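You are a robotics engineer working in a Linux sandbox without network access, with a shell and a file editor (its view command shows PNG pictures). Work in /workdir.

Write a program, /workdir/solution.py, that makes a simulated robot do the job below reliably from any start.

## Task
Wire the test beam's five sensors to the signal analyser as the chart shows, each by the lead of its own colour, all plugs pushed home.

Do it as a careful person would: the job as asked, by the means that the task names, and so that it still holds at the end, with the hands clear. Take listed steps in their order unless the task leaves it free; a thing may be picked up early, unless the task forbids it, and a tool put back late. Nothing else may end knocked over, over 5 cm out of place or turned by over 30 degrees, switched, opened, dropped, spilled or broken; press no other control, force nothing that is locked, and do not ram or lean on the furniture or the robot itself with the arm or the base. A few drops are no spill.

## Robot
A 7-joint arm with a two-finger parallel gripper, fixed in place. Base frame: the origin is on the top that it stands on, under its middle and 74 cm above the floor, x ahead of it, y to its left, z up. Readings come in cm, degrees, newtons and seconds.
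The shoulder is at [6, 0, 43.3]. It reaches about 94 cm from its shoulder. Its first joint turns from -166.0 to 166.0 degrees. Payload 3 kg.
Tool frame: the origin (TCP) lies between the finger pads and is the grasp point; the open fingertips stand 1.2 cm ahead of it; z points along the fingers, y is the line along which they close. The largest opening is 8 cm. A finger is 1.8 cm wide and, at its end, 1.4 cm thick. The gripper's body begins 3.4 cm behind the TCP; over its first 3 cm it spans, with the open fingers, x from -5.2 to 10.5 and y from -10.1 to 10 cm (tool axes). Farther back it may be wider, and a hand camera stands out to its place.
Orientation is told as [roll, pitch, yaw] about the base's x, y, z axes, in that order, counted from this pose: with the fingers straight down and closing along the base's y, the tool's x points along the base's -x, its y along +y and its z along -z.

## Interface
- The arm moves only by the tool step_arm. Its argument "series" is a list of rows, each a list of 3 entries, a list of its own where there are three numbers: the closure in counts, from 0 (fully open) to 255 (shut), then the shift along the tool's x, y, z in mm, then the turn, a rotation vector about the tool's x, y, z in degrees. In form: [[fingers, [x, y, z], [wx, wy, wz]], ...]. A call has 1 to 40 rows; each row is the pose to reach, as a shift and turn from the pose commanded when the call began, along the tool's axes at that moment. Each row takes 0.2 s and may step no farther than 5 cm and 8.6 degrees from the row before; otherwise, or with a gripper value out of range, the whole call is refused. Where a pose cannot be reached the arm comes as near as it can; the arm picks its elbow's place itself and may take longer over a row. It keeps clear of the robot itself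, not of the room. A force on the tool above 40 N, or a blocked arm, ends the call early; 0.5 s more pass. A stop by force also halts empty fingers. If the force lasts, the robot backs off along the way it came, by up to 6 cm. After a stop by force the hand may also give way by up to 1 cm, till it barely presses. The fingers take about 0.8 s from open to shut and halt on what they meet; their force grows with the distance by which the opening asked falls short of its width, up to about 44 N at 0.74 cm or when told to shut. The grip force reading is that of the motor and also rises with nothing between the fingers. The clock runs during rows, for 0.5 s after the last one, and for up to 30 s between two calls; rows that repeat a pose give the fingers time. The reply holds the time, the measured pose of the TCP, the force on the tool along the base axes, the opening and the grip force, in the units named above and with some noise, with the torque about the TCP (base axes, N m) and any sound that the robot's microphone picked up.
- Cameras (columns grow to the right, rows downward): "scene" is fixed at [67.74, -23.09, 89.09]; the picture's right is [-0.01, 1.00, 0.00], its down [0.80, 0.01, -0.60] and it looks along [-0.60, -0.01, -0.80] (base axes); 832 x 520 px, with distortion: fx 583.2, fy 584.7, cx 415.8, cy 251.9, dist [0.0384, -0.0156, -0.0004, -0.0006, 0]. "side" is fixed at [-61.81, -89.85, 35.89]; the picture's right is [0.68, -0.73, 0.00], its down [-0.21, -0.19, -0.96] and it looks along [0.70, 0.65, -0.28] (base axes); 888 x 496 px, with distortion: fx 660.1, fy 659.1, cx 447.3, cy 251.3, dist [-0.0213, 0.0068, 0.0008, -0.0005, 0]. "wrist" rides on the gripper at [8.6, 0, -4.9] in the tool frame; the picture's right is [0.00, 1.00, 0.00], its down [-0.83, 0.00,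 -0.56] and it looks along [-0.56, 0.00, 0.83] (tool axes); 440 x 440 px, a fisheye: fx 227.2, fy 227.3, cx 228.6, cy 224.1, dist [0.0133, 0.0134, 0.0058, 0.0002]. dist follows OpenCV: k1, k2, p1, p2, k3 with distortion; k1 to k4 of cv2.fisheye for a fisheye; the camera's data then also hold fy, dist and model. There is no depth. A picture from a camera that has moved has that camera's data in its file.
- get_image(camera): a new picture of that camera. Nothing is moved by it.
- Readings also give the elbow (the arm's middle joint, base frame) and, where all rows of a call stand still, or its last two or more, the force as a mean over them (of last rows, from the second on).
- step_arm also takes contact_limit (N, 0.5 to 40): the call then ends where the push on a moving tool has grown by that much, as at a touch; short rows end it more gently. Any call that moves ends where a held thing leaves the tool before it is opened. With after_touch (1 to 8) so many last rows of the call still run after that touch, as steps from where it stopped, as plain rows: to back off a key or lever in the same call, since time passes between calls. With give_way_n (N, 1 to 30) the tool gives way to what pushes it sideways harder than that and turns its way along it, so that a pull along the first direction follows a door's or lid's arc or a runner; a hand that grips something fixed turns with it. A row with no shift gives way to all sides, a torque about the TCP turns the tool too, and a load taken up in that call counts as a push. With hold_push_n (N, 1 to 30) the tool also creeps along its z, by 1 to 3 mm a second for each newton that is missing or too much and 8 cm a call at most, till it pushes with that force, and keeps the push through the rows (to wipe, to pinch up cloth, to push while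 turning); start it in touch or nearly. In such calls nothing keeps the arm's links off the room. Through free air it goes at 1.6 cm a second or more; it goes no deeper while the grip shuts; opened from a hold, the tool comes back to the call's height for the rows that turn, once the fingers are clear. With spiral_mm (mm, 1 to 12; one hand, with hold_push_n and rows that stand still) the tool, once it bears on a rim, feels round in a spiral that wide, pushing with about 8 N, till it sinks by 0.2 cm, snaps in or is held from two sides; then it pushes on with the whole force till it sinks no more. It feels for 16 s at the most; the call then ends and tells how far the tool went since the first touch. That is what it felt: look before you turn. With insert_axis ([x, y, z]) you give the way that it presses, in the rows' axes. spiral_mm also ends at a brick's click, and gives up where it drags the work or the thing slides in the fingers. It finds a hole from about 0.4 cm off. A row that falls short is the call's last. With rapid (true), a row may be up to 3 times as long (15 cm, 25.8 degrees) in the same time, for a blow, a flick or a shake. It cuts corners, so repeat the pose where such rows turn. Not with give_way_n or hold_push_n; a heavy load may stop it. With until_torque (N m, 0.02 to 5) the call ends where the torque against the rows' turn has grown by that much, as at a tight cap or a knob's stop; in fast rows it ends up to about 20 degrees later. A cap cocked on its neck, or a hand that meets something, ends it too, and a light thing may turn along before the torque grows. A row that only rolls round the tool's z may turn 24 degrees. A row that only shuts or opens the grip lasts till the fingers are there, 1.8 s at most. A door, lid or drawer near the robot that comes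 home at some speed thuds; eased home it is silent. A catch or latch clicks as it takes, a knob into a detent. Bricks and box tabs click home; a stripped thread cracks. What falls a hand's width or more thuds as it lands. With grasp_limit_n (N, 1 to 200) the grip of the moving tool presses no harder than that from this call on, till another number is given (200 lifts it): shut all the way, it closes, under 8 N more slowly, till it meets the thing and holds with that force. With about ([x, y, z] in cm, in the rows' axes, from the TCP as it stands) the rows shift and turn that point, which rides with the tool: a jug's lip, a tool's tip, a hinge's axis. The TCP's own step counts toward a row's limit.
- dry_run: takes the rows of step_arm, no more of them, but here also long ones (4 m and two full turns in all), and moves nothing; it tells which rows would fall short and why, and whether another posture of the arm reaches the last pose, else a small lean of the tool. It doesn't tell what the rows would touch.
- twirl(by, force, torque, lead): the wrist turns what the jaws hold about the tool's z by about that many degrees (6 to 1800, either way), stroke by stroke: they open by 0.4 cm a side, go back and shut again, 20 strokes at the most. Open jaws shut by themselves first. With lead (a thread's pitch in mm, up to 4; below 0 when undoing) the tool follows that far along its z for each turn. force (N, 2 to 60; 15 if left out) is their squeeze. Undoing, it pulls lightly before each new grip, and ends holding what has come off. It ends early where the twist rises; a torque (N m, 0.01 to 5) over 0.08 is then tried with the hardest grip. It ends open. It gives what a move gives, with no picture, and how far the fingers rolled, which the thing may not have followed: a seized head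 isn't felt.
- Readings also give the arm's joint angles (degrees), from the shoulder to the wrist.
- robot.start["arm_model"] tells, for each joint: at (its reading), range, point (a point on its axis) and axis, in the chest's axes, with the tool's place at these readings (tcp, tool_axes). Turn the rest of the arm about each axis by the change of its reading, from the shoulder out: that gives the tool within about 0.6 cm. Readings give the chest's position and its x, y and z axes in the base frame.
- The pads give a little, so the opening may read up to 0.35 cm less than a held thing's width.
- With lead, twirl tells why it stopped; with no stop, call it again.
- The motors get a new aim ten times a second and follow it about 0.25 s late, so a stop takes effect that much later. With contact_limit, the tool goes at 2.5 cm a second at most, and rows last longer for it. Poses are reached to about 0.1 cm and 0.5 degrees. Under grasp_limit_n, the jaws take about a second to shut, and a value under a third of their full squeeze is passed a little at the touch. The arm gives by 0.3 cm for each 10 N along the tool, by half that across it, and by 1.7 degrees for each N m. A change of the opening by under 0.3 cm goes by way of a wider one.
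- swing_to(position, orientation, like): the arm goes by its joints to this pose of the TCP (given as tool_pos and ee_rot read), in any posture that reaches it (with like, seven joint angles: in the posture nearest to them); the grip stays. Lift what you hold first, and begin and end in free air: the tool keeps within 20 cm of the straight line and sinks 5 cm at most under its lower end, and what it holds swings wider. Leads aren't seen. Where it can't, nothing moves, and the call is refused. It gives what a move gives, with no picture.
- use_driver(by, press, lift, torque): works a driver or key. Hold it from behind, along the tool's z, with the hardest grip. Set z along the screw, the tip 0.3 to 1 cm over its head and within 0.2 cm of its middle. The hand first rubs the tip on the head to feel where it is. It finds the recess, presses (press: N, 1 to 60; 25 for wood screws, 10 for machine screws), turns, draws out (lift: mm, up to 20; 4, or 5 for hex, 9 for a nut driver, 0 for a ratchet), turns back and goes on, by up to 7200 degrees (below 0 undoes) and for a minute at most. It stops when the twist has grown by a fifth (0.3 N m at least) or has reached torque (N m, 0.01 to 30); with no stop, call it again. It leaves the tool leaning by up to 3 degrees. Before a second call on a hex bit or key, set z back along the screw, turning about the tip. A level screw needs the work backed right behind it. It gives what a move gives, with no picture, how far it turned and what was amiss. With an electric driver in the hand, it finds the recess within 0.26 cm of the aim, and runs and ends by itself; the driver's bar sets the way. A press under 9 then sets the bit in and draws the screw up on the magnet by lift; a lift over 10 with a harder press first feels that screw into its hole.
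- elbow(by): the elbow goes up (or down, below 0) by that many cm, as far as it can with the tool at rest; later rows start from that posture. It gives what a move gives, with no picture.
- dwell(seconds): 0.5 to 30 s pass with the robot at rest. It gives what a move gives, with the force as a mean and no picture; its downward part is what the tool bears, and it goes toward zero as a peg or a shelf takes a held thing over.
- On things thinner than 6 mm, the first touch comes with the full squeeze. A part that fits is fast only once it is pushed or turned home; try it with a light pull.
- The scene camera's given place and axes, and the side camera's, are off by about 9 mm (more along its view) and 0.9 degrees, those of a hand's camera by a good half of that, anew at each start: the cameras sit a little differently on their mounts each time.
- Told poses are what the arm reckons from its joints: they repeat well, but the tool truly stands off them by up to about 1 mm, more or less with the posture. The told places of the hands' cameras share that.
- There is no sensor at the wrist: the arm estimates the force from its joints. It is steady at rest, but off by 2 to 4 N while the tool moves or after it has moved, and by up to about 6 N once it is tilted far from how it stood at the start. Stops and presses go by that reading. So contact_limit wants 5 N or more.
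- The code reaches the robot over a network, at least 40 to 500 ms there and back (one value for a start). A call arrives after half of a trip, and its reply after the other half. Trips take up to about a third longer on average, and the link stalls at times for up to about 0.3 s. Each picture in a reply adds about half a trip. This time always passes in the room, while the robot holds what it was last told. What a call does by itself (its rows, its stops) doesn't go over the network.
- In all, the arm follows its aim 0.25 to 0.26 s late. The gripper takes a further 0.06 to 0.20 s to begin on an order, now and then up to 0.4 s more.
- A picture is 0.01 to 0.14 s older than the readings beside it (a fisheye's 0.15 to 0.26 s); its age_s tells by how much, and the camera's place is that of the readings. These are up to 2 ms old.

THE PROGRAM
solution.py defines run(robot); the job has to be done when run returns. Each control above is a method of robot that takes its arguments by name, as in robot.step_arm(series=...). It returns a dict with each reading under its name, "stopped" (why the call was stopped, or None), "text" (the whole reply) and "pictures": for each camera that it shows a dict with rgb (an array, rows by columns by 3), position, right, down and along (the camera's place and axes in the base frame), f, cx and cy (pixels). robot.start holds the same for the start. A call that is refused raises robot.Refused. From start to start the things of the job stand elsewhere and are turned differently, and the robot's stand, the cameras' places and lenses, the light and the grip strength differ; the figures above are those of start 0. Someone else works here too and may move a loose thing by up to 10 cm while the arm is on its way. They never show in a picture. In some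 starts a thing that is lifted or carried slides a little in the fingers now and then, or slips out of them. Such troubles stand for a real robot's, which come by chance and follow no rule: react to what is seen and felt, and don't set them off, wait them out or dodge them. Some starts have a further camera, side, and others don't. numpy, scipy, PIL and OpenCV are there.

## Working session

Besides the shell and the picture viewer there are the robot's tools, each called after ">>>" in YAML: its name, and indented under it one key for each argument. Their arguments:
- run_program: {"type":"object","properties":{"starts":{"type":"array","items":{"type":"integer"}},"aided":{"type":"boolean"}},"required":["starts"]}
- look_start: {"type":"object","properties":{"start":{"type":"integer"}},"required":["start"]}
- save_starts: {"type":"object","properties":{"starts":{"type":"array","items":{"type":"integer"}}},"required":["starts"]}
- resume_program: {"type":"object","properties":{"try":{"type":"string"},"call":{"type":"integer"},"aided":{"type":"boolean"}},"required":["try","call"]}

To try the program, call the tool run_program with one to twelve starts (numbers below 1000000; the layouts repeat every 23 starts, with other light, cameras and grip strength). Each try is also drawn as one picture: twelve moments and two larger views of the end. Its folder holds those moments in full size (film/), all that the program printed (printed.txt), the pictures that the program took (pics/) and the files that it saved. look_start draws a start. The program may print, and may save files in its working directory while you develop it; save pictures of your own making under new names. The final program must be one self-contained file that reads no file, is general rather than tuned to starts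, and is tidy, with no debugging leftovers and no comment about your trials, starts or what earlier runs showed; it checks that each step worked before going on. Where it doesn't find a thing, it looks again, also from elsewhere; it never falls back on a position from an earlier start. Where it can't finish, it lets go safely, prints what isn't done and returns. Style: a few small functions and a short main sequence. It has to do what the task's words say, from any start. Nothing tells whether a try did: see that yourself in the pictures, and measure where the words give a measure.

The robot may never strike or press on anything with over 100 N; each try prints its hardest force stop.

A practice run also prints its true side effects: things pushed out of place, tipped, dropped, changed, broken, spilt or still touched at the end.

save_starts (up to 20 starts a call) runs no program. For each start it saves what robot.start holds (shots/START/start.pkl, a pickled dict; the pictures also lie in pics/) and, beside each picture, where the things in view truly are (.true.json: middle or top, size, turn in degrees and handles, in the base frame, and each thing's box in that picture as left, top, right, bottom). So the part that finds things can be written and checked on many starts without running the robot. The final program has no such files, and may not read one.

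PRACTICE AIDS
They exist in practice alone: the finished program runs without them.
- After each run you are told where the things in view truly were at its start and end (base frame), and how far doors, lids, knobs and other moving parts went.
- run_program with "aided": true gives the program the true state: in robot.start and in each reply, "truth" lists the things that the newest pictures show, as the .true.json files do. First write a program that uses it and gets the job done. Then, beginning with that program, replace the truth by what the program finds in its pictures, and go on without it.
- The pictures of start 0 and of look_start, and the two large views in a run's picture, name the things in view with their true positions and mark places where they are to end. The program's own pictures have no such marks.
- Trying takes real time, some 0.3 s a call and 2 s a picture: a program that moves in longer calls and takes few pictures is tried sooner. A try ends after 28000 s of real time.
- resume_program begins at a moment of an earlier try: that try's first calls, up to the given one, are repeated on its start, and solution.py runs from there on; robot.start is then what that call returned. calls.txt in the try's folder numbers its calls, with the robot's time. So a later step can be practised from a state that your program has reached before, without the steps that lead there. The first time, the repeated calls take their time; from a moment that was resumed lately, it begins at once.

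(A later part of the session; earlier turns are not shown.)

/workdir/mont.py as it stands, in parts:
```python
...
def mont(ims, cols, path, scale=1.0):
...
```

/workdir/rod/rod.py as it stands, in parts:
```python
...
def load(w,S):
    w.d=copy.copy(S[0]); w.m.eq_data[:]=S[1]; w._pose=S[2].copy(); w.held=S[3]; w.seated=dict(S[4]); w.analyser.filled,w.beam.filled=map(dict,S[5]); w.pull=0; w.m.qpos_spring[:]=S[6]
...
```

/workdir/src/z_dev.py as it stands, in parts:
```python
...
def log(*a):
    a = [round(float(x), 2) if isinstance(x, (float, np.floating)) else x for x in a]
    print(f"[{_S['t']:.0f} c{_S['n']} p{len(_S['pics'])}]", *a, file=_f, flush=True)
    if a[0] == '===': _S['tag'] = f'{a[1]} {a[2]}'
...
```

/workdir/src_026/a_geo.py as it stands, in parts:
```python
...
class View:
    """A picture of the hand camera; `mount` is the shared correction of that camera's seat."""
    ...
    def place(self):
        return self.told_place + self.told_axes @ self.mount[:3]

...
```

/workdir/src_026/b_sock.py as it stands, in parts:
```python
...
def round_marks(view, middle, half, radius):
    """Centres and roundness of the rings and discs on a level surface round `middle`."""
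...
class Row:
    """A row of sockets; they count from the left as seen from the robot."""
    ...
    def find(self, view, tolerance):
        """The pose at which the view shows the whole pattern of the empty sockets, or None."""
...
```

```bash
cd /workdir; cat src/b_sock.py src/c_plug.py src/d_chart.py
```

```text
# ---------------------------------------------------------------- sockets

# A socket looks rounder than this only while it is empty
EMPTY = .78


def round_marks(view, middle, half, radius):
    """Centres and roundness of the rings and discs on a level surface round `middle`."""
    step = radius / 10
    points = level_grid(middle, np.add(half, radius), step)
    gx, gy = np.gradient(blur(view.sample(points), .7), axis=(0, 1))
    xx, xy, yy = ((a * b).sum(2) for a, b in ((gx, gx), (gx, gy), (gy, gy)))
    damping = 1 / np.sqrt(xx + yy + 9)
    xx, xy, yy = xx * damping, xy * damping, yy * damping
    u, v = np.mgrid[-10:11, -10:11]
    disc, twice = (np.hypot(u, v) <= 10) * 1., 2 * np.arctan2(v, u)
    radial = correlate(xx - yy, disc * np.cos(twice)) + correlate(2 * xy, disc * np.sin(twice))
    lopsided = np.hypot(correlate(xx - yy, disc), correlate(2 * xy, disc))
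    score = (radial - .5 * lopsided) / correlate(xx + yy + .5, disc)
    marks = []
    for i, j in peaks(score[10:-10, 10:-10], 15, .65):
        window = np.s_[i:i + 21, j:j + 21]
        tensor = np.stack([xx[window], xy[window], xy[window], yy[window]], -1).reshape(-1, 2, 2)
        shift = meeting_point(tensor, np.column_stack([u.ravel(), v.ravel()]))
        marks.append((points[i + 10, j + 10] + step * np.r_[shift, 0], score[i + 10, j + 10]))
    return marks


def meeting_point(tensor, pixels):
    """Where the gradients of a round mark point; those of stray edges are given no weight."""
    strength = np.trace(tensor, axis1=1, axis2=2) + 1e-9
    across = strength[:, None, None] * np.eye(2) - tensor
    centre = np.zeros(2)
    for _ in range(5):
        arm = pixels - centre
        miss = np.einsum('ni,nij,nj->n', arm, across, arm) / strength
        weighted = across * (np.exp(-miss / 6) * (np.linalg.norm(arm, axis=1) < 9.5))[:, None, None]
        centre = np.linalg.solve(weighted.sum(0) + 1e-6 * np.eye(2), np.einsum('nij,nj->i', weighted, pixels))
    return centre


class Row:
    """A row of sockets; they count from the left as seen from the robot."""

    def __init__(self, count, pitch, top, mark_radius):
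        self.count, self.pitch, self.top, self.mark_radius = count, pitch, top, mark_radius
        self.pose = None
        self.filled = {}

    def socket(self, index):
        return self.pose[:3] + heading(self.pose[3]) * self.pitch * (index - (self.count - 1) / 2)

    def free(self):
        return [index for index in range(self.count) if index not in self.filled]

    def find(self, view, tolerance):
        """The pose at which the view shows the whole pattern of the empty sockets, or None."""
        slots = np.array(self.free())
        if len(slots) < 2:
            return None
        height = self.top if self.pose is None else self.pose[2]
        marks = round_marks(view, np.r_[view.place[:2], height], 34, self.mark_radius)
        share = (slots - slots[0]) / np.ptp(slots)
        places = np.array([place for place, _ in marks])
        best, pose = EMPTY, None
        for first, last in combinations(sorted(places, key=lambda p: -p[1]), 2):
            if abs(np.linalg.norm(last - first) / np.ptp(slots) / self.pitch - 1) < tolerance:
                gaps = np.linalg.norm((first + np.outer(share, last - first))[:, None] - places, axis=2)
                scores = [marks[gap.argmin()][1] * (gap.min() < .3) for gap in gaps]
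                score = np.mean(scores) if len(slots) > 4 else min(scores)
                if score > best:
                    middle = first + (last - first) * ((self.count - 1) / 2 - slots[0]) / np.ptp(slots)
                    best, pose = score, np.r_[middle, azimuth_of(last - first)]
        return pose

    def follow(self, view):
        """Takes over the row's new pose if the view shows that it was moved, and tells whether it was."""
        in_place = [self.spot(view, index, .5, EMPTY) is not None for index in self.free()]
        pose = self.find(view, .05) if 2 * sum(in_place) < len(in_place) else None
        moved = (pose is not None and .5 < np.linalg.norm(pose[:2] - self.pose[:2]) < 13
                 and abs(wrap(pose[3] - self.pose[3])) < 45)
        if moved:
            log('MOVED', self.pose, pose)
            self.pose = pose
        return moved

    def spot(self, view, index, within, least=.65):
        """Where the view shows this socket to be empty, or None."""
        marks = round_marks(view, self.socket(index), within, self.mark_radius)
        place, score = max(marks, key=lambda mark: mark[1], default=(None, 0))
        return place if score > least else None


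def calibrate(mount, rows, sightings):
    """Fits the camera's seat and the rows' poses to (view, row, index, pixel) sightings."""
    def misses(values):
        mount[:] = values[:6]
        for row, pose in zip(rows, values[6:].reshape(-1, 4)):
            row.pose = pose
        errors = [view.pixels(row.socket(index)) - pixel for view, row, index, pixel in sightings]
        return np.concatenate(errors + [mount / 3, [3 * (row.pose[2] - row.top) for row in rows]])

    fit = least_squares(misses, np.concatenate([mount] + [row.pose for row in rows]), loss='soft_l1', f_scale=.5)
    return np.median(np.abs(misses(fit.x)))


# ---------------------------------------------------------------- colours and plugs

# log(red / green) and log(blue / green), less those of the table top
TINTS = {'red': (1.2, 0.), 'yellow': (.3, -.6), 'green': (-.5, -.4), 'blue': (-.25, .65), 'white': (.17, .11)}
PLUG_RADIUS = .7
# A plug along its axis, from its middle towards the pin: (from, to, radius)
CABLE, RELIEF, BODY, BARREL, PIN = (-4., -2.3, .2), (-2.3, -1.5, .35), (-1.5, 0., .7), (0., 1.3, .6), (1.3, 2.3, .2)


def tint(rgb):
    logs = np.log(np.asarray(rgb, np.float32) + 6)
    return logs[..., [0, 2]] - logs[..., [1]]


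def likeness(tints, colour):
    """How much of this colour, from 0 to 1, is in pixels with these tints."""
    size, full = np.linalg.norm(tints, axis=-1) + 1e-6, np.linalg.norm(TINTS[colour])
    along = tints @ unit(TINTS[colour])
    if colour == 'white':
        return (ramp(along, .02, .15) * ramp(size, .55, .35)).astype(np.float32)
    return (ramp(along, .1 * full, .85 * full) * ramp(along / size, .8, .92)).astype(np.float32)


def cover(s, t, parts):
    """The blurred outline of these parts of a plug, s along its axis and t across."""
    inside = np.max([np.minimum(np.minimum(s - a, b - s), r - abs(t)) for a, b, r in parts], axis=0)
    length = np.minimum(s - parts[0][0], parts[-1][1] - s)
    width = np.max([np.where((s >= a) & (s <= b), r - abs(t), -1) for a, b, r in parts], axis=0)
    return ramp(np.maximum(inside, np.minimum(length, width)), -.15, .15)


def agreement(samples, pattern):
    """The correlation of each row of samples with the pattern; faint ones count less."""
    samples, pattern = samples - samples.mean(-1, keepdims=True), unit(pattern - pattern.mean())
    return samples @ pattern / np.sqrt((samples ** 2 + .01).sum(-1))


class PlugFinder:
    """Matches a plug's outline, lying level at the height z, with one colour of one view."""

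    def __init__(self, view, colour, table_tint, z=PLUG_RADIUS):
        tints = tint(blur(view.rgb, .5)) - table_tint
        self.view, self.colour, self.z = view, colour, z
        own, grey = likeness(tints, colour), likeness(tints, 'white')
        if colour == 'white':
            red = np.ascontiguousarray(view.rgb[..., 0])
            brighter = np.log((blur(red, .5) + 6) / (cv2.medianBlur(red.astype(np.uint8), 61) + 6.))
            own = own * ramp(brighter, .15, .45).astype(np.float32)
        self.maps = np.dstack([own, grey])

    def around(self, poses, s, t):
        """The lead's colour and the metal's at places s along and t across each of the poses (x, y, azimuth)."""
        a = np.radians(poses[:, 2:])
        x, y = poses[:, :1] + s * np.cos(a) - t * np.sin(a), poses[:, 1:2] + s * np.sin(a) + t * np.cos(a)
        return np.moveaxis(self.view.sample(np.dstack([x, y, 0 * x + self.z]), self.maps), 2, 0)

    def outline(self, poses, step=.1, side=0):
        """How well a plug's outline fits at each of the poses; what lies beside it on one side can be left out."""
        s, t = grid(np.arange(-3.2, 2.7, step), np.arange(-1.2, 1.21, step)).reshape(-1, 2).T
        s, t = s[side * t < .65], t[side * t < .65]
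        own, grey = self.around(poses, s, t)
        plastic, metal = [CABLE, RELIEF, BODY], [BARREL, PIN]
        if self.colour == 'white':
            return (agreement(own, cover(s, t, plastic) + .4 * cover(s, t, metal))
                    + agreement(grey, cover(s, t, plastic + metal))) / 2
        return .75 * agreement(own, cover(s, t, plastic)) + .25 * agreement(grey, cover(s, t, metal))

    def runs_on(self, pose, end):
        """Whether a cable goes on from the plug's front (end 1) or its back (end -1), from 0 to 1."""
        ring = np.radians(np.arange(-110, 111, 5))
        return min(self.around(pose, end * (2.3 + reach * np.cos(ring)), reach * np.sin(ring))[0].max()
                   for reach in (.9, 1.3, 1.7))

    def score(self, pose):
        """The outline's fit; less for a body that is not filled, for a cable at the pin or for none at the back."""
        pose = pose[None]
        fit = max(self.outline(pose, side=side)[0] - .05 * abs(side) for side in (-1, 0, 1))
        body = self.around(pose, *grid(np.arange(-1.3, -.1, .2), [-.45, .45]).reshape(-1, 2).T)[0].mean()
        backwards = ramp(self.runs_on(pose, 1), .1, .4) + ramp(self.runs_on(pose, -1), .3, .05)
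        return fit - .3 * ramp(body, .6, .2) - .1 * backwards

    def near(self, place, reach):
        """The best pose near a place, and its score."""
        steps = np.arange(-reach, reach + .1, .4)
        poses = grid(place[0] + steps, place[1] + steps, np.arange(0, 360, 15)).reshape(-1, 3)
        rough = poses[self.outline(poses, .3).argmax()]
        turned = rough + np.r_[-heading(rough[2])[:2], 180]
        fits = [climb(self.outline, start, [.4, .4, 12], 4)[0] for start in (rough, turned)]
        return max(((pose, self.score(pose)) for pose in fits), key=lambda fit: fit[1])

    def cable(self, plug, length):
        """Poses 1 cm apart along the cable that runs out of a plug."""
        path = [np.r_[plug[:2] + RELIEF[0] * heading(plug[2])[:2], plug[2]]]
        for _ in range(length):
            azimuths = path[-1][2] + np.arange(-24, 25, 3)
            backwards = -np.array([heading(azimuth) for azimuth in azimuths])
            probes = np.r_[path[-1][:2], .3] + backwards[:, None] * np.arange(.5, 2.1, .25)[:, None]
            best = np.argmax(self.view.sample(probes, self.maps)[..., 0].mean(1) - abs(azimuths - path[-1][2]) / 500)
            path.append(np.r_[path[-1][:2] + backwards[best, :2], azimuths[best]])
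        return path

    def everywhere(self, middle, half):
        """The poses of the plugs in a rectangle with their scores, the likeliest first."""
        points = level_grid(np.r_[middle, self.z], half, .2)
        own = self.view.sample(points, self.maps)[..., 0]
        blobs = blur(own, 2) - blur(own, 7)
        spots = sorted(peaks(blobs, 9, .25), key=lambda index: -blobs[index])[:14]
        found = []
        for pose, score in sorted((self.near(points[index], 1.2) for index in spots), key=lambda fit: -fit[1]):
            if score > .55 and all(np.linalg.norm(pose[:2] - other[:2]) > 1.2 for other, _ in found):
                found.append((pose, score))
        return found


# ---------------------------------------------------------------- the chart

CHART_LEAN = 60
CHART_HALF_WIDTH, CHART_LENGTH = 21., 30.4
CHART_ROWS = 21. - 4.5 * np.arange(5)
# The pen strokes of the digits 1 to 6, as x, y, x, y, ...
DIGITS = ([1, 3, 5, 0, 5, 13, 1, 13, 9, 13],
          [1, 3, 2, 1, 5, 0, 8, 1, 8, 5, 2, 10, 1, 13, 9, 13],
          [1, 2, 3, 0, 7, 0, 8, 3, 7, 6, 4, 6, 7, 6, 9, 9, 7, 13, 3, 13, 1, 11],
          [7, 13, 7, 0, 6, 0, 0, 10, 9, 10],
          [8, 0, 2, 0, 1, 6, 4, 5, 7, 5, 9, 9, 7, 13, 3, 13, 1, 11],
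          [8, 2, 6, 0, 4, 0, 2, 2, 1, 6, 1, 9, 2, 12, 5, 13, 8, 12, 9, 9, 8, 6, 5, 5, 1, 7])


def chart_points(poses, u, v):
    """Points of the sheet, u to the right and v up, for poses (x, y, way one faces to read it) of its foot."""
    x, y, a = (np.atleast_2d(poses)[:, [k]] for k in range(3))
    a, back, z = np.radians(a), v * np.cos(np.radians(CHART_LEAN)), v * np.sin(np.radians(CHART_LEAN))
    return np.dstack([x + back * np.cos(a) + u * np.sin(a), y + back * np.sin(a) - u * np.cos(a), z + 0 * x])


def find_chart(view):
    """The pose of the chart and how well it fits: a pale sheet with coloured lines, on the table."""
    u, v = grid(np.arange(-23, 23.1, 2), np.arange(-2.2, 23, .75)).reshape(-1, 2).T
    row = np.abs(v[:, None] - CHART_ROWS[:4])
    line = (np.abs(v[:, None] + .7 - CHART_ROWS[:4]).min(1) < .5) & (u > -12) & (u < 10)
    square = (row.min(1) < 1.6) & (u > -16) & (u < -12)
    pattern = 1. * ((abs(u) < CHART_HALF_WIDTH + .1) & (v > 0) & ~line & ~square)
    tints = tint(view.rgb)
    paper = (ramp(np.linalg.norm(tints, axis=2), .25, .12) * ramp(view.rgb.mean(2), 60, 130)).astype(np.float32)

    def fit(sigma):
        image = blur(paper, sigma)
        return lambda poses: agreement(view.sample(chart_points(poses, u, v), image), pattern)

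    poses = grid(np.arange(27, 50, 1.), np.arange(-32, 8, 3.), np.arange(-36, 37, 6)).reshape(-1, 3)
    starts = poses[np.argsort(-fit(2.5)(poses))[:8]]
    return max((climb(fit(1), start, [1, 2, 4], 5) for start in starts), key=lambda found: found[1])


def glyph(ink):
    """The biggest blot of an ink image, centred and scaled to a standard height."""
    _, labels, boxes, _ = cv2.connectedComponentsWithStats((ink > .5).astype(np.uint8))
    if len(boxes) < 2:
        return np.zeros(24 * 24)
    left, top, width, height, _ = boxes[1 + boxes[1:, 4].argmax()]
    scale = 20 / height
    move = np.array([[scale, 0, 12 - scale * (left + width / 2)], [0, scale, 2 - scale * top]])
    return blur(cv2.warpAffine(ink.astype(np.float32), move, (24, 24)), 1).ravel()


def digit_scores(ink):
    """How much an ink image is like each of the digits 1 to 6, by its shape and by whether it has a loop."""
    looped = cv2.connectedComponents(np.pad(np.uint8(ink < .5), 1, constant_values=1), connectivity=4)[0] > 2
    lines = [np.int32(np.reshape(strokes, (-1, 2)) * [4.3, 4] + 12) for strokes in DIGITS]
    drawn = [cv2.polylines(np.zeros((80, 80), np.uint8), [line], False, 1, 10) for line in lines]
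    return [agreement(glyph(ink), glyph(image)) - .1 * (looped != (digit in (4, 6)))
            for digit, image in enumerate(drawn, 1)]


def read_row(view, pose, height):
    """The tint of one row's square and line, and how much its digit is like 1 to 6."""
    def patch(u, v):
        v, u = grid(height + v, u).transpose(2, 0, 1)
        return view.sample(chart_points(pose, u.ravel(), v.ravel()).reshape(*u.shape, 3))

    grey = patch(np.arange(16.4, 20.4, .1), np.arange(2.1, -2.1, -.1)).mean(2)
    paper = np.median(tint(patch(np.arange(5, 10.), np.array([1.2, 1.8]))), (0, 1))
    line = np.median(tint(patch(np.arange(-11, 9.), np.array([-.7]))), (0, 1))
    return line - paper, digit_scores(ramp(grey, np.percentile(grey, 80), np.percentile(grey, 3) - 1))


def read_chart(view, pose):
    """{colour: index of its channel}, or None where a row is in doubt."""
    tints, digits = zip(*(read_row(view, pose, height) for height in CHART_ROWS))
    known = np.array(list(TINTS.values())) - TINTS['white']
    _, colours = linear_sum_assignment(np.linalg.norm(np.array(tints)[:, None] - known, axis=2))
    channels = np.argmax(digits, 1)
    second, first = np.sort(digits, 1)[:, -2:].T
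    log('chart', pose, channels + 1, first, second)
    if len(set(channels)) < len(channels) or min(first) < .8 or min(first - second) < .05:
        return None
    return {list(TINTS)[colour]: int(channel) for colour, channel in zip(colours, channels)}
```

```bash
cd /workdir; cat src/f_room.py src/g_bench.py; cat v5.py v11.py res.py; cat runs/027_start109/log.txt | cut -c1-400
```

```text
# ---------------------------------------------------------------- room for the hand

def hand_points():
    """Points on the hand's skin, in the tool frame: body, cable box, camera and flange."""
    body = [(x, y, z) for y in np.linspace(-10.2, 10.2, 13) for half, z in ((2, -3.4), (2.3, -6), (2.6, -9))
            for x in (-half, 0, half)]
    box = list(product((-5.2, -4), (-1.5, 0, 1.5), (-4.2, -6, -7.8)))
    camera = [(x, y, z) for y in (-1.2, 1.2) for x, z in ((9.4, -4.6), (10.6, -6.3), (7.4, -5.9), (8.6, -7.7), (5, -8))]
    flange = [4.5 * heading(angle) + z * UP for angle in range(0, 360, 30) for z in range(-26, -9, 4)]
    fingers = [(x, side * y, z) for x in (-1, 1) for side in (-1, 1) for y, z in ((3.9, -2.5), (3.2, -.6))]
    return np.array(body + box + camera + flange + fingers, float)


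HAND = hand_points()


def box(middle, half, yaw=0., lean=0.):
    return np.array(middle, float), np.array(half, float), turn([0, 0, yaw]) @ turn([0, -lean, 0])


def distance(points, boxes):
    """How far each point is from the nearest box; below 0 inside one."""
    gaps = np.array([np.abs((points - middle) @ axes) - half for middle, half, axes in boxes])
    return (np.linalg.norm(np.maximum(gaps, 0), axis=2) + np.minimum(gaps.max(2), 0)).min(0)


OWN_STAND = [box([-1.75, 3.4, 8.5], [16.75, 17.1, 1.5]), box([0, 0, 3.5], [9.5, 9.5, 3.5]), box([2, 0, 25], [11, 9, 15])]


def chart_box(pose):
    """The chart with its stand, and 1 cm to spare before it."""
    behind = heading(pose[2], CHART_LEAN - 90)
    middle = chart_points(pose, np.zeros(1), np.array([CHART_LENGTH / 2])).ravel() + 8 * behind
    return box(middle, [CHART_LENGTH / 2, CHART_HALF_WIDTH, 9], pose[2], CHART_LEAN)


def row_boxes(row, half_length, half_width, offset=0.):
    """The thing that carries a row of sockets, and the plugs in them."""
    x, y, _, yaw = row.pose
    middle = np.array([x, y, row.top / 2]) + offset * heading(yaw)
    plugs = [box(row.socket(index) + 2 * UP, [.7, .7, 2], yaw) for index in row.filled]
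    return [box(middle, [half_length, half_width, row.top / 2], yaw)] + plugs


def hand_clearance(pose, boxes):
    """The hand's least distance from the boxes; less than that where its body would touch the table."""
    points = pose[:3] + HAND @ hand_axes(pose).T
    return min(distance(points, boxes).min(), 10 * (points[:, 2].min() - .3))


# ---------------------------------------------------------------- what is on the bench

CHART_VIEWS = [hand_pose([28, -26, 30], 195, -15), hand_pose([28, -16, 31], 185, -15), hand_pose([28, -34, 32], 180, -10)]
ROW_VIEWS = [hand_pose([26, -12, 20], 175, 35), hand_pose([26, -24, 22], 175, 30), hand_pose([28, 0, 22], 180, 35)]
TABLE_VIEWS = [hand_pose([10, -30, 24], 150, 25), hand_pose([22, -56, 22], 180, 15)]


class Bench:
    """The chart, the two rows of sockets and the table, as the hand camera shows them."""

    def __init__(self, arm):
        self.arm = arm
        self.analyser, self.beam = Row(6, 4., 5.2, 1.3), Row(5, 4.8, 5.6, .7)
        self.rows = [self.analyser, self.beam]
        self.chart = self.channels = self.sensors = self.table = self.table_tint = self.held = None
        self.sightings, self.missed = [], []

    def view_from(self, pose):
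        self.arm.move(pose, ease=2)
        return self.arm.look()

    def boxes(self):
        return (OWN_STAND + [chart_box(self.chart)]
                + row_boxes(self.analyser, 12.5, 6) + row_boxes(self.beam, 15, 3, -2.7))

    def note_sockets(self, view, within=1.9):
        for row in self.rows:
            for index in row.free():
                place = row.spot(view, index, within)
                if place is not None and np.linalg.norm(place - view.place) < 32:
                    self.sightings.append((view, row, index, view.pixels(place)))
        return calibrate(self.arm.mount, self.rows, self.sightings)

    def find_rows(self):
        for pose in ROW_VIEWS:
            view = self.view_from(pose)
            for row in self.rows:
                if row.pose is None:
                    row.pose = row.find(view, .12)
            if all(row.pose is not None for row in self.rows):
                return self.note_sockets(view)
        raise Trouble('the sockets were not found')

    def read_sensors(self, view):
        tops = [view.sample(level_grid(self.beam.socket(index), .65, 1.3)) for index in range(self.beam.count)]
        tints = np.array([np.median(tint(top), (0, 1)) for top in tops])
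        known = np.array(list(TINTS.values())) - TINTS['white']
        _, colours = linear_sum_assignment(np.linalg.norm(tints[:, None] - known, axis=2))
        self.sensors = {list(TINTS)[colour]: index for index, colour in enumerate(colours)}

    def read_chart(self):
        for pose in CHART_VIEWS:
            view = self.view_from(pose)
            self.chart, fit = find_chart(view)
            self.channels = read_chart(view, self.chart) if fit > .5 else None
            if self.channels:
                return self.note_sockets(view)
        raise Trouble('the chart could not be read')

    def survey(self):
        """Finds the sockets, reads the chart and calibrates the camera on the sockets from several sides."""
        self.analyser.pose, self.beam.pose, self.arm.mount[:], self.sightings = None, None, 0, []
        self.arm.go_home()
        self.find_rows()
        analyser, beam = (row.pose[:3] * [1, 1, 0] for row in self.rows)
        view = self.view_from(hand_pose(beam + [4.5, 2, 15], 195, 40))
        self.note_sockets(view)
        self.read_sensors(view)
        self.note_sockets(self.view_from(hand_pose(analyser + [1, -2, 17], 140, 35)))
        self.read_chart()
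        self.note_sockets(self.view_from(hand_pose(analyser + [-11, -7, 17], 90, 15)))
        misfit = self.note_sockets(self.view_from(hand_pose(analyser + [-7, -10, 20], 290, -30)))
        log('survey', self.arm.mount, self.analyser.pose, self.beam.pose, self.chart, self.channels, self.sensors, misfit)
        if misfit > 1:
            raise Trouble('the views of the sockets do not agree')

    def inspect(self):
        """Looks at both rows, and strikes off the plugs that have come out."""
        for row in self.rows:
            view = self.view_from(hand_pose(row.pose[:3] * [1, 1, 0] + [5, 0, 24], 180, 35))
            row.follow(view)
            for index in list(row.filled):
                if row.spot(view, index, .6, EMPTY) is not None:
                    log('OUT', row.count, index)
                    del row.filled[index]

    def ends(self, colour):
        return (self.analyser, self.channels[colour]), (self.beam, self.sensors[colour])

    def seated(self, colour):
        """Whether the lead is in its channel, and whether it is in its sensor."""
        return [index in row.filled for row, index in self.ends(colour)]

    def table_views(self):
        """Views of the table from one place after another, as long as more are asked for."""
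        self.arm.go_home()
        self.table = self.arm.look()
        self.table_tint = np.median(tint(self.table.sample(level_grid([3, -45, 0], (12, 22), .5))), (0, 1))
        self.analyser.follow(self.table)
        yield self.table
        yield from map(self.view_from, TABLE_VIEWS)

    def misses(self, plug):
        """How often the hand has gone for a plug at this place in vain."""
        return sum(np.linalg.norm(plug[:2] - other[:2]) < 1.5 for other in self.missed)

    def loose_plugs(self, colour):
        """A view that shows plugs of this colour on the table, and their poses with their scores."""
        for view in self.table_views():
            found = PlugFinder(view, colour, self.table_tint).everywhere([6, -44], (20, 36))
            log('plugs', colour, [np.r_[pose, score] for pose, score in found])
            plugs = [(pose, score - .05 * self.misses(pose)) for pose, score in found if score > .68
                     and view.pixels(np.r_[pose[:2], 0])[1] < 300 and distance(np.array([[*pose[:2], 1]]), self.boxes())[0] > 1]
            if plugs:
                least = sorted((score for _, score in plugs), reverse=True)[:2 - sum(self.seated(colour))][-1] - .03
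                return view, [(pose, score) for pose, score in plugs if score > least]
        raise Trouble(f'no loose {colour} plug was found')

    def clutter(self, view, points, but=None):
        """How much of the loose leads, other than `but`, the view shows at a grid of points."""
        rgb = view.sample(points, blur(view.rgb, .7))
        loose = [colour for colour in TINTS if colour != but and not (but and all(self.seated(colour)))]
        likest = np.max([0 * rgb[..., 0]] + [likeness(tint(rgb) - self.table_tint, colour) for colour in loose], axis=0)
        return ramp(likest, .25, .8) * ramp(rgb.max(2), 9, 18)

    def crowding(self, spot, but=None):
        """How much there lies round a place on the table."""
        points = level_grid(np.r_[spot[:2], .4], 6, .25)
        weights = np.exp(-((points[..., :2] - spot[:2]) ** 2).sum(2) / 18)
        return np.average(self.clutter(self.table, points, but), weights=weights)
# scene pictures chosen by tag substrings:  v5.py zmax run:first:last ...
import pickle,sys,cv2,numpy as np,itertools
from mont import mont
def crop(p,lo=(-10,-55,0),hi=(38,18,float(sys.argv[1]))):
    P=np.array(list(itertools.product(*zip(lo,hi))),float); A=np.column_stack([p['right'],p['down'],p['along']]); l=(P-p['position'])@A
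    uv=l[:,:2]/l[:,2:]*p['f']+[p['cx'],p['cy']]; a=np.maximum(uv.min(0),0).astype(int); b=uv.max(0).astype(int)
    i=p['rgb'][a[1]:b[1],a[0]:b[0],::-1]; k=min(500/i.shape[1],400/i.shape[0]); i=cv2.resize(i,None,fx=k,fy=k,interpolation=cv2.INTER_AREA)
    cv2.putText(i,p['tag'],(5,20),0,.6,(0,255,255),2); return i
I=[]
for a in sys.argv[2:]:
    r,ks=a.split(':'); L=pickle.load(open('runs/'+r+'/log.pkl','rb'))
    for k in ks.split(','):
        if '-' in k: lo,hi=map(int,k.split('-')); I+=[crop(p) for p in L[lo:hi+1] if p['cam']=='scene']
        else:
            p=L[int(k)]
            if p['cam']=='scene': I.append(crop(p))
            else: i=cv2.resize(p['rgb'][...,::-1],(400,400)); cv2.putText(i,p['tag'],(5,20),0,.6,(0,255,255),2); I.append(i)
mont(I,3,'v/b.png')
# middle of wrist pictures: v11.py run:k,k ...
import pickle,cv2,sys
from mont import mont
I=[]
for a in sys.argv[1:]:
    r,ks=a.split(':'); L=pickle.load(open('runs/'+r+'/log.pkl','rb'))
    for k in ks.split(','):
        if int(k)>=len(L): continue
        i=cv2.resize(L[int(k)]['rgb'][170:370,90:370,::-1][::-1,::-1],None,fx=1.8,fy=1.8,interpolation=cv2.INTER_CUBIC); cv2.putText(i,k,(5,20),0,.6,(0,255,255),2); I.append(i)
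mont(I,3,'v/b.png')
# res.py expfile run:call ... -> solution.py for resumed experiments
import sys,re,glob,ast,numpy as np
S={}
for a in sys.argv[2:]:
    r,n,*v=a.split(':'); n=int(n); L=open(f'runs/{r}/log.txt').read().split('\n')
    base=r
    while not any('survey' in x for x in L): base=open(f'runs/{base}/base').read().strip(); L=open(f'runs/{base}/log.txt').read().split('\n')
    l=[x for x in L if 'survey' in x][0]; vals=[[float(y) for y in x.split()] for x in re.findall(r'\[([-\d\. ]+)\]',l)]
    m=[x for x in open(f'runs/{r}/moves.txt') if int(x.split()[0])<=n][-1]; pos=ast.literal_eval(re.findall(r'\[[^\]]*\]',m)[0])
    S[tuple(pos)]=(vals,v)
code='\nSTATES = '+repr(S)+'''
def resumed(robot, channels, sensors, closure):
    key = min(STATES, key=lambda k: np.linalg.norm(np.subtract(k, robot.start['tool_pos'])))
    (mount, ana, beam, chart), variant = STATES[key]
    b = Bench(Arm(robot)); b.arm.mount[:] = mount; b.analyser.pose, b.beam.pose, b.chart = map(np.array, (ana, beam, chart))
    b.channels = {'red': 1, 'yellow': 2, 'green': 0, 'blue': 5, 'white': 3}; b.sensors = {'red': 0, 'yellow': 1, 'green': 2, 'blue': 3, 'white': 4}
    for row, idx in ((b.analyser, channels), (b.beam, sensors)):
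        for i in idx: row.filled[i] = shifted(plugging_pose(np.zeros(3), 0, -.85), -1.08 * UP), -.85
    b.arm.closure = closure; b.held = SLANTED[0], 0
    return b, variant
'''
open('solution.py','w').write(''.join(open(f).read() for f in sorted(glob.glob('src/[a-y]_*.py')))+code+open(sys.argv[1]).read()+open('src/z_dev.py').read().replace('LIMIT = 1150','LIMIT = 1200'))
ast.parse(open('solution.py').read()); print(S)
[22 c14 p4] chart [ 37.25 -17.31  -0.62] [3 1 5 6 6] [-0.41 -0.3  -0.03  0.2   0.22] [-0.44 -0.32 -0.05  0.2   0.22]
[25 c15 p4] short [ 28. -16.  31. 185. -15.   0.] [ 28.02 -17.44  30.88 186.22 -14.5    0.29] [-104.4, -98.9, 69.5, 173.8, 85.1, 104.1, -101.5] s: [-104.4, -98.9, 69.5, 173.8, 85.1, 104.1, -101.5]
elbow: [21.3, 28.8, 41.31]
out of reach, approached as far as the arm can: row 4 (row 4: joint 2, 4 at its end (1 is at the shoulder); short by 1.3 cm and 1.0 degrees)
joints allow a turn about the tool's z of: [220.0, -100.0]
chest position: [0.01, -0.01, 43.3]
chest axes: [[1.0, -0.0002, -0.0002], [0.0002, 1.0, -0.0001], [0.0002, 0.0001, 1.0]]
[25 c15 p4] TROUBLE survey a pose is out of reach
[50 c29 p8] chart [ 37.28 -17.31  -0.5 ] [3 3 5 5 6] [-0.4  -0.3   0.06  0.1   0.28] [-0.42 -0.31  0.03  0.09  0.28]
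[53 c30 p8] short [ 28. -16.  31. 185. -15.   0.] [ 28.09 -17.26  30.91 186.   -14.8    0.  ] [-104.0, -98.4, 69.1, 173.9, 84.8, 103.9, -101.0] .0
joint angles: [-104.0, -98.4, 69.1, 173.9, 84.8, 103.9, -101.0]
elbow: [21.1, 28.88, 41.6]
out of reach, approached as far as the arm can: row 4 (row 4: joint 2, 4 at its end (1 is at the shoulder); short by 1.2 cm and 1.0 degrees)
joints allow a turn about the tool's z of: [220.0, -100.0]
chest position: [0.01, -0.02, 43.3]
chest axes: [[1.0, -0.0002, 0.0], [0.0002, 1.0, 0.0], [0.0, 0.0, 1.0]]
[53 c30 p8] TROUBLE survey a pose is out of reach
[56 c32 p9] end [ 14.05 -40.99  29.91 180.23  19.9   -0.19] [([6.6, -37.8, 0.3], None, 0.7), ([4.7, -24.9, 0.7], 90, None), ([8.6, -24.9, 0.7], 90, None)]
[56 c32 p9] real 79.98
```

```bash
cd /workdir; cat mont.py; python - <<'E'
import pickle,cv2,numpy as np
from mont import mont
L=pickle.load(open('runs/027_start109/log.pkl','rb'))
I=[cv2.resize(L[k]['rgb'][...,::-1],None,fx=1.5,fy=1.5) for k in (0,3)]
L=pickle.load(open('runs/027_start110/log.pkl','rb'))
I+=[cv2.resize(L[k]['rgb'][...,::-1],None,fx=1.5,fy=1.5) for k in (0,3)]
mont(I,2,'v/b.png')
E
grep -h " chart " runs/02[3-7]*/log.txt | cut -c1-170 | tail -50; cat runs/027_start109/moves.txt | cut -c1-220 | head -16
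```

```text
import cv2, numpy as np, sys
def mont(ims, cols, path, scale=1.0):
    ims=[cv2.resize(i,None,fx=scale,fy=scale,interpolation=cv2.INTER_AREA if scale<1 else cv2.INTER_CUBIC) if scale!=1 else i for i in ims]
    h=max(i.shape[0] for i in ims); w=max(i.shape[1] for i in ims)
    rows=(len(ims)+cols-1)//cols
    o=np.zeros((rows*h,cols*w,3),np.uint8)
    for k,i in enumerate(ims):
        if i.ndim==2: i=np.dstack([i]*3)
        o[k//cols*h:k//cols*h+i.shape[0],k%cols*w:k%cols*w+i.shape[1]]=i
    cv2.imwrite(path,o)
[23 c14 p4] chart [ 37.41 -19.81   3.  ] [2 3 1 6 4] [0.89 0.92 0.89 0.92 0.9 ] [0.71 0.74 0.61 0.74 0.66]
[26 c14 p4] chart [36.72 -6.12  2.62] [2 3 1 6 4] [0.91 0.9  0.87 0.91 0.92] [0.73 0.72 0.62 0.75 0.64]
[26 c14 p4] chart [ 37.94 -10.38  13.62] [2 3 1 6 4] [0.91 0.9  0.87 0.92 0.89] [0.74 0.73 0.63 0.74 0.67]
[22 c14 p4] chart [ 38.06 -11.88   1.38] [2 3 1 6 4] [0.91 0.89 0.85 0.91 0.9 ] [0.74 0.73 0.6  0.73 0.65]
[22 c14 p4] chart [37.12 -3.62  1.75] [2 3 1 6 4] [0.91 0.92 0.87 0.9  0.91] [0.75 0.75 0.63 0.74 0.66]
[22 c14 p4] chart [ 36.78 -15.31  11.75] [2 3 1 6 4] [0.92 0.91 0.87 0.9  0.9 ] [0.74 0.73 0.64 0.75 0.67]
[22 c14 p4] chart [37.41 -3.25  1.  ] [2 3 1 6 4] [0.91 0.91 0.89 0.91 0.9 ] [0.74 0.73 0.61 0.74 0.67]
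[24 c14 p4] chart [ 38.34 -16.5    6.12] [2 3 1 6 4] [0.89 0.91 0.87 0.92 0.92] [0.73 0.74 0.63 0.73 0.67]
[21 c14 p4] chart [37.97 -9.31 -6.75] [2 3 1 6 4] [0.89 0.9  0.89 0.91 0.92] [0.73 0.72 0.6  0.74 0.67]
[32 c20 p6] chart [38.94 -6.88 -5.5 ] [2 3 1 6 4] [0.87 0.9  0.89 0.91 0.92] [0.71 0.73 0.6  0.73 0.66]
[21 c14 p4] chart [ 37.56 -19.38   1.5 ] [2 3 1 6 4] [0.89 0.9  0.89 0.89 0.9 ] [0.73 0.73 0.62 0.74 0.68]
[22 c14 p4] chart [37.41 -5.81  2.25] [2 3 1 6 4] [0.91 0.91 0.89 0.91 0.92] [0.74 0.74 0.61 0.73 0.65]
[22 c14 p4] chart [37.   -3.94  2.38] [2 3 1 6 4] [0.9  0.91 0.88 0.9  0.92] [0.74 0.73 0.61 0.75 0.66]
[22 c14 p4] chart [ 36.81 -15.31  11.62] [2 3 1 6 4] [0.88 0.91 0.87 0.91 0.89] [0.71 0.73 0.63 0.75 0.67]
[28 c14 p4] chart [ 38.22 -15.5    2.62] [2 3 1 6 4] [0.87 0.91 0.88 0.91 0.91] [0.74 0.74 0.6  0.75 0.66]
[22 c14 p4] chart [ 37.59 -12.12  -2.25] [2 3 1 6 4] [0.91 0.92 0.88 0.9  0.89] [0.74 0.75 0.61 0.75 0.67]
[21 c14 p4] chart [37.53 -7.62 11.12] [2 3 1 6 4] [0.91 0.91 0.84 0.9  0.91] [0.74 0.76 0.59 0.73 0.68]
[21 c14 p4] chart [ 38.56 -14.62   5.25] [2 3 1 6 4] [0.89 0.91 0.85 0.9  0.92] [0.75 0.75 0.63 0.75 0.67]
[21 c14 p4] chart [37.94 -9.38 -7.  ] [2 3 1 6 4] [0.91 0.91 0.88 0.89 0.91] [0.73 0.73 0.61 0.75 0.67]
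[22 c14 p4] chart [37.66 -3.06 -9.75] [2 3 1 6 4] [0.9  0.92 0.89 0.91 0.9 ] [0.72 0.75 0.61 0.75 0.67]
[22 c14 p4] chart [ 38.72 -11.75 -10.75] [2 3 1 6 4] [0.9  0.9  0.88 0.9  0.91] [0.74 0.73 0.61 0.74 0.65]
[31 c20 p6] chart [38.88 -6.88 -5.62] [2 3 1 6 4] [0.91 0.9  0.86 0.91 0.92] [0.74 0.73 0.59 0.73 0.66]
[24 c14 p4] chart [ 37.78 -10.5   -5.38] [2 3 1 6 4] [0.9  0.91 0.89 0.91 0.92] [0.75 0.74 0.63 0.73 0.66]
[23 c14 p4] chart [ 37.28 -13.44  15.12] [2 3 1 6 4] [0.92 0.92 0.89 0.91 0.91] [0.74 0.75 0.63 0.76 0.65]
[27 c14 p4] chart [ 37.97 -16.69   6.5 ] [2 3 1 6 4] [0.9  0.9  0.89 0.91 0.92] [0.73 0.74 0.62 0.74 0.66]
[22 c14 p4] chart [37.94 -9.38 -7.  ] [2 3 1 6 4] [0.89 0.91 0.88 0.92 0.92] [0.73 0.74 0.61 0.73 0.66]
[23 c14 p4] chart [ 38.81  -7.5  -18.25] [2 3 1 6 4] [0.92 0.91 0.89 0.91 0.89] [0.74 0.74 0.61 0.73 0.64]
[22 c14 p4] chart [39.22 -7.12 -5.75] [2 3 1 6 4] [0.91 0.9  0.89 0.92 0.89] [0.73 0.74 0.61 0.73 0.65]
[22 c14 p4] chart [ 37.25 -17.31  -0.62] [3 1 5 6 6] [-0.41 -0.3  -0.03  0.2   0.22] [-0.44 -0.32 -0.05  0.2   0.22]
[50 c29 p8] chart [ 37.28 -17.31  -0.5 ] [3 3 5 5 6] [-0.4  -0.3   0.06  0.1   0.28] [-0.42 -0.31  0.03  0.09  0.28]
[22 c14 p4] chart [36.66 -6.19  2.62] [2 3 1 6 4] [0.9  0.9  0.87 0.91 0.92] [0.73 0.73 0.61 0.74 0.66]
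[23 c14 p4] chart [ 37.38 -12.    -2.5 ] [2 3 1 6 4] [0.92 0.9  0.9  0.91 0.91] [0.73 0.73 0.62 0.71 0.67]
[22 c14 p4] chart [ 37.75 -10.19  12.62] [2 3 1 6 4] [0.89 0.89 0.89 0.9  0.92] [0.73 0.73 0.62 0.74 0.67]
[22 c14 p4] chart [37.47 -5.81  2.38] [2 3 1 6 4] [0.89 0.89 0.87 0.91 0.91] [0.71 0.72 0.6  0.74 0.66]
[22 c14 p4] chart [ 38.53  -7.62 -11.25] [2 3 1 6 4] [0.91 0.9  0.89 0.91 0.91] [0.73 0.74 0.61 0.71 0.68]
[24 c14 p4] chart [ 38.28 -11.44   9.12] [2 3 1 6 4] [0.91 0.91 0.89 0.91 0.93] [0.72 0.74 0.63 0.75 0.65]
[22 c14 p4] chart [ 38.   -12.     1.12] [2 3 1 6 4] [0.9  0.91 0.84 0.92 0.91] [0.75 0.73 0.6  0.74 0.64]
1 step_arm  2.8 [14.05, -40.96, 21.96] [-0.1, 19.8, -0.2] [-2.4, -1.3, 1.6] 8.0 [-92, 6, 17, 148, -35, 38, -45]  
2 swing_to  4.2 [13.96, -41.0, 21.91] [0.1, 20.2, 0.0] [-1.9, -0.7, 2.1] 8.0 [-114, 7, 38, 147, -39, 40, -42]  
3 step_arm  7.3 [26.01, -11.94, 20.12] [-0.2, 34.6, -4.9] [1.2, -3.6, 2.2] 8.0 [-83, -8, 61, 164, -5, 53, -14]  
4 dwell {'seconds': 0.5} 8.4 [26.02, -11.95, 20.12] [-0.2, 34.6, -4.9] [1.2, -3.6, 2.2] 8.0 [-83, -8, 61, 164, -5, 53, -14]  
6 step_arm  11.8 [26.34, -30.84, 14.9] [0.1, 40.3, 14.9] [0.7, -1.6, 1.9] 8.0 [-89, 27, 42, 142, -61, 64, -10]  
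7 dwell {'seconds': 0.5} 12.9 [26.34, -30.83, 14.92] [0.1, 40.3, 14.8] [0.8, -1.6, 2.0] 8.0 [-89, 27, 42, 142, -61, 64, -10]  
9 step_arm  16.2 [22.86, -36.0, 17.0] [0.1, 35.1, -40.0] [-0.3, 0.9, 0.0] 8.0 [-99, 28, 38, 131, -30, 66, 3]  
10 dwell {'seconds': 0.5} 17.4 [22.86, -36.0, 17.01] [0.1, 35.1, -40.0] [-0.3, 1.0, 0.0] 8.0 [-99, 28, 38, 131, -30, 66, 3]  
12 step_arm  21.2 [27.91, -25.96, 29.96] [0.0, -15.3, 15.3] [-0.9, -3.4, 0.2] 8.0 [-76, -27, 25, 167, 42, 40, -100]  
13 dwell {'seconds': 0.5} 22.3 [27.91, -25.96, 29.95] [0.0, -15.3, 15.2] [-0.9, -3.2, 0.1] 8.0 [-76, -27, 25, 167, 42, 40, -100]  
15 step_arm  25.4 [28.02, -17.44, 30.88] [-0.3, -14.5, 6.3] [-0.1, -2.8, 0.0] 8.0 [-104, -99, 70, 174, 85, 104, -102]  
16 step_arm  28.4 [14.07, -40.89, 21.89] [0.3, 19.6, 0.3] [1.0, -1.7, 1.3] 8.0 [-160, -84, 96, 143, 74, 72, -119]  
17 swing_to  31.9 [14.03, -40.99, 21.94] [-0.3, 20.1, -0.2] [-0.1, -2.7, 3.5] 8.0 [-118, 8, 43, 147, -40, 40, -41]  
18 step_arm  35.0 [25.94, -11.98, 20.22] [0.1, 34.7, -4.8] [-0.6, -2.2, 0.0] 8.0 [-84, -8, 63, 164, -4, 53, -16]  
19 dwell {'seconds': 0.5} 36.1 [25.95, -11.99, 20.22] [0.2, 34.7, -4.8] [-0.7, -2.4, 0.1] 8.0 [-84, -8, 63, 164, -4, 53, -16]  
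21 step_arm  39.4 [26.41, -30.82, 14.94] [0.5, 40.1, 15.3] [-0.8, 0.4, 0.6] 8.0 [-89, 27, 42, 142, -61, 64, -10]  
```

View /workdir/v/b.png

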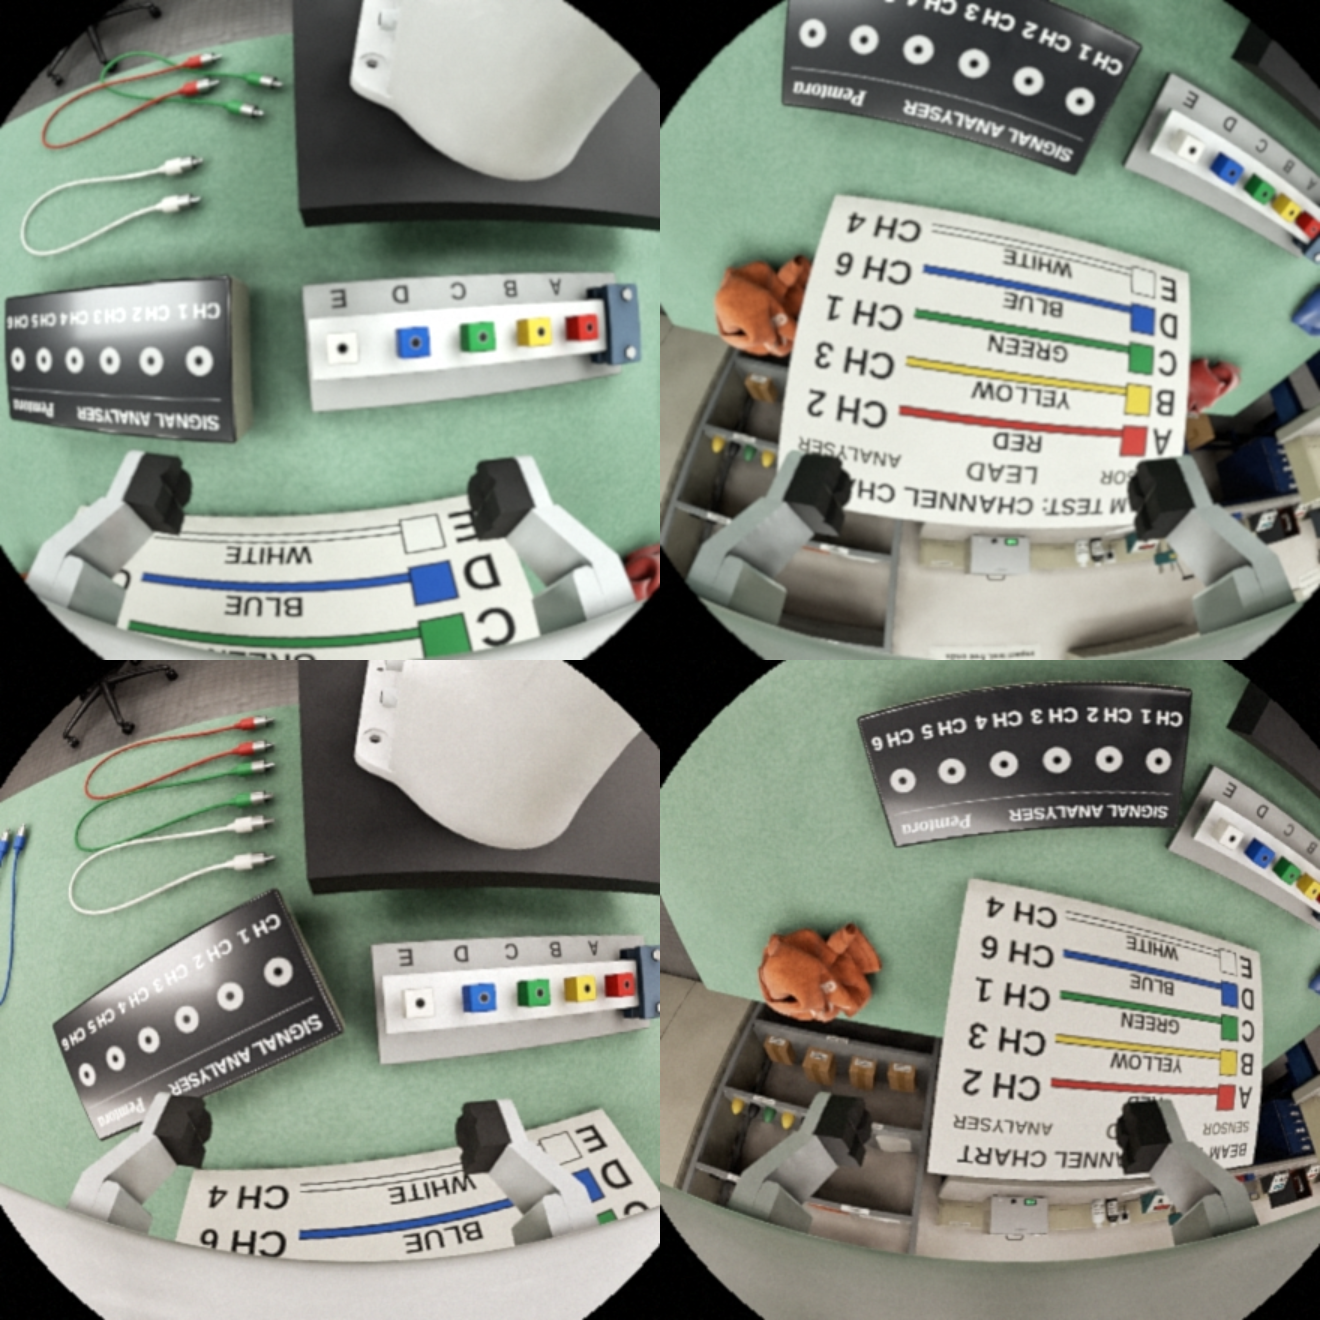

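```bash
cd /workdir; cat > q1.py <<'E'
import pickle,glob,numpy as np,sys
exec(''.join(open(f).read() for f in sorted(glob.glob('src/[a-y]_*.py'))))
np.set_printoptions(suppress=True,precision=2,linewidth=200)
def log(*a): pass
L=pickle.load(open('runs/027_start109/log.pkl','rb'))
v=View(L[0],np.zeros(6))
A,B=Row(6,4.,5.2,1.3),Row(5,4.8,5.6,.7)
print(A.find(v,.12),B.find(v,.12))
for p,s in round_marks(v,np.r_[v.place[:2],5.6],34,.7):
    if s>.7: print(p,round(float(s),2))
print([ (t['name'],t['centre']) for t in L[0]['truth']])
E
python q1.py | cut -c1-1200
```

```text
[ 21.77 -33.15   5.2  -93.73] [ 21.92 -30.7    5.6  -93.75]
[-1.88 -7.01  5.6 ] 0.79
[ 18.93 -20.87   5.6 ] 0.77
[19.04 -3.09  5.6 ] 0.7
[20.02 14.    5.6 ] 0.74
[ 21.09 -43.39   5.6 ] 0.8
[ 21.36 -39.15   5.6 ] 0.87
[ 21.65 -34.9    5.6 ] 0.91
[ 21.93 -30.69   5.6 ] 0.93
[ 22.2  -26.46   5.6 ] 0.96
[ 22.41 -11.67   5.6 ] 0.97
[ 22.47 -22.25   5.6 ] 0.96
[22.46 -6.55  5.6 ] 0.94
[22.5  -1.44  5.6 ] 0.92
[22.54  3.66  5.6 ] 0.95
[22.59  8.76  5.6 ] 0.85
[25.2  13.89  5.6 ] 0.76
[42.15 -1.71  5.6 ] 0.84
[ 43.95 -17.8    5.6 ] 0.71
[ 45.02 -17.92   5.6 ] 0.71
[49.49  0.2   5.6 ] 0.77
[51.8   1.13  5.6 ] 0.74
[('red lead', [-6.6, -36.8, 0.4]), ('red plug', [-8.9, -23.9, 0.7]), ('red plug', [-4.8, -23.9, 0.7]), ('yellow lead', [9.3, -66.3, 0.5]), ('yellow plug', [-3.6, -67.7, 0.7]), ('yellow plug', [-3.6, -63.7, 0.7]), ('green lead', [-8.4, -29.4, 0.2]), ('green plug', [-4.0, -17.1, 0.7]), ('green plug', [-0.5, -18.9, 0.7]), ('blue lead', [18.7, -64.8, 0.3]), ('blue plug', [6.6, -60.0, 0.7]), ('blue plug', [8.6, -56.7, 0.7]), ('white lead', [6.6, -37.8, 0.3]), ('white plug', [4.7, -24.9, 0.7]), ('white plug', [8.6, -24.9, 0.7]), ('sensor test beam', [22.5, 1.0, 2.8])]
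```

```bash
cd /workdir; for r in 111 117 122; do echo == $r; grep -vE "plugs|options|under|spot|after|azimuth|survey|chart" runs/027_start$r/log.txt | cut -c1-130 | awk -v r=$r '{print}' > /tmp/l$r.txt; done; grep -n "" /tmp/l111.txt | sed -n 14,48p; python v11.py 027_start111:19,20,21,22,23,24 027_start117:11,12,13,14,15,16
```

```text
== 111
== 117
== 122
14:[153 c62 p13] pushed [-0.01  0.08 -1.04] [-1.6, 3.8, 2.0] True
15:[162 c66 p14] === red 0
16:[176 c73 p16] close [ -8.7  -18.85  90.  ] 0.92 (0, 45, 0)
17:[183 c75 p16] down 0.02 None
18:[184 c76 p16] gripped 0.02 1.29
19:[211 c83 p17] socket [ 22.57 -19.24   5.32] [ 0.03 -0.03  0.  ] 1.26
20:[216 c85 p17] out 0.02
21:[220 c86 p17] pushed [ 0.02  0.07 -1.08] [0.5, 2.8, 0.2] True
22:[228 c90 p18] === red 0
23:[248 c97 p19] flattened [0.02 0.03 0.01]
24:[252 c101 p20] close [ -0.1  -49.2  234.75] 0.92 (0, 45, 0)
25:[259 c103 p20] down 0.21 stopped in row 16: the force on the tool changed by as much as was asked; the commanded pose now lies on 
26:[260 c104 p20] gripped 0.21 1.33
27:[276 c110 p21] socket [22.5  12.96  5.72] [-0.02 -0.07  0.  ] 1.33
28:[280 c112 p21] out -0.44
29:[283 c113 p21] pushed [ 0.04 -0.05  0.  ] [0.0, 2.2, 2.3] False
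30:[291 c115 p21] NOTE step_arm stopped in row 2: it sank and bears again, or is held from two sides; the commanded pose is now the m
31:[291 c115 p21] spiral [ 0.77  0.06 -0.88] False
32:[291 c115 p21] stuck (0, 0, 1.2, 0)
33:[304 c122 p23] out -0.44
34:[306 c123 p23] pushed [-0.01 -0.    0.03] [0.8, 1.9, 2.8] False
35:[316 c125 p23] NOTE step_arm stopped in row 2: it sank and bears again, or is held from two sides; the commanded pose is now the m
36:[316 c125 p23] spiral [ 0.82 -0.2  -0.88] False
37:[316 c125 p23] stuck (3.2, 0, 1, 20)
38:[329 c132 p25] out -0.46
39:[331 c133 p25] pushed [ 0.04 -0.02  0.05] [0.6, 2.5, 2.2] False
40:[343 c135 p25] NOTE step_arm stopped in row 2: it sank and bears again, or is held from two sides; the commanded pose is now the m
41:[343 c135 p25] spiral [-0.43  0.12 -0.91] True
42:[352 c139 p26] === yellow 0
43:[365 c145 p28] close [ -3.63 -62.9  180.  ] 0.92 (0, 45, 0)
44:[372 c147 p28] down 0.06 None
45:[374 c148 p28] gripped 0.06 1.26
46:[398 c155 p29] socket [ 22.38 -23.24   5.32] [-0.01 -0.04  0.  ] 1.29
47:[402 c157 p29] out -0.08
48:[407 c158 p29] pushed [ 0.08  0.07 -1.06] [0.3, 2.2, -0.1] True
```

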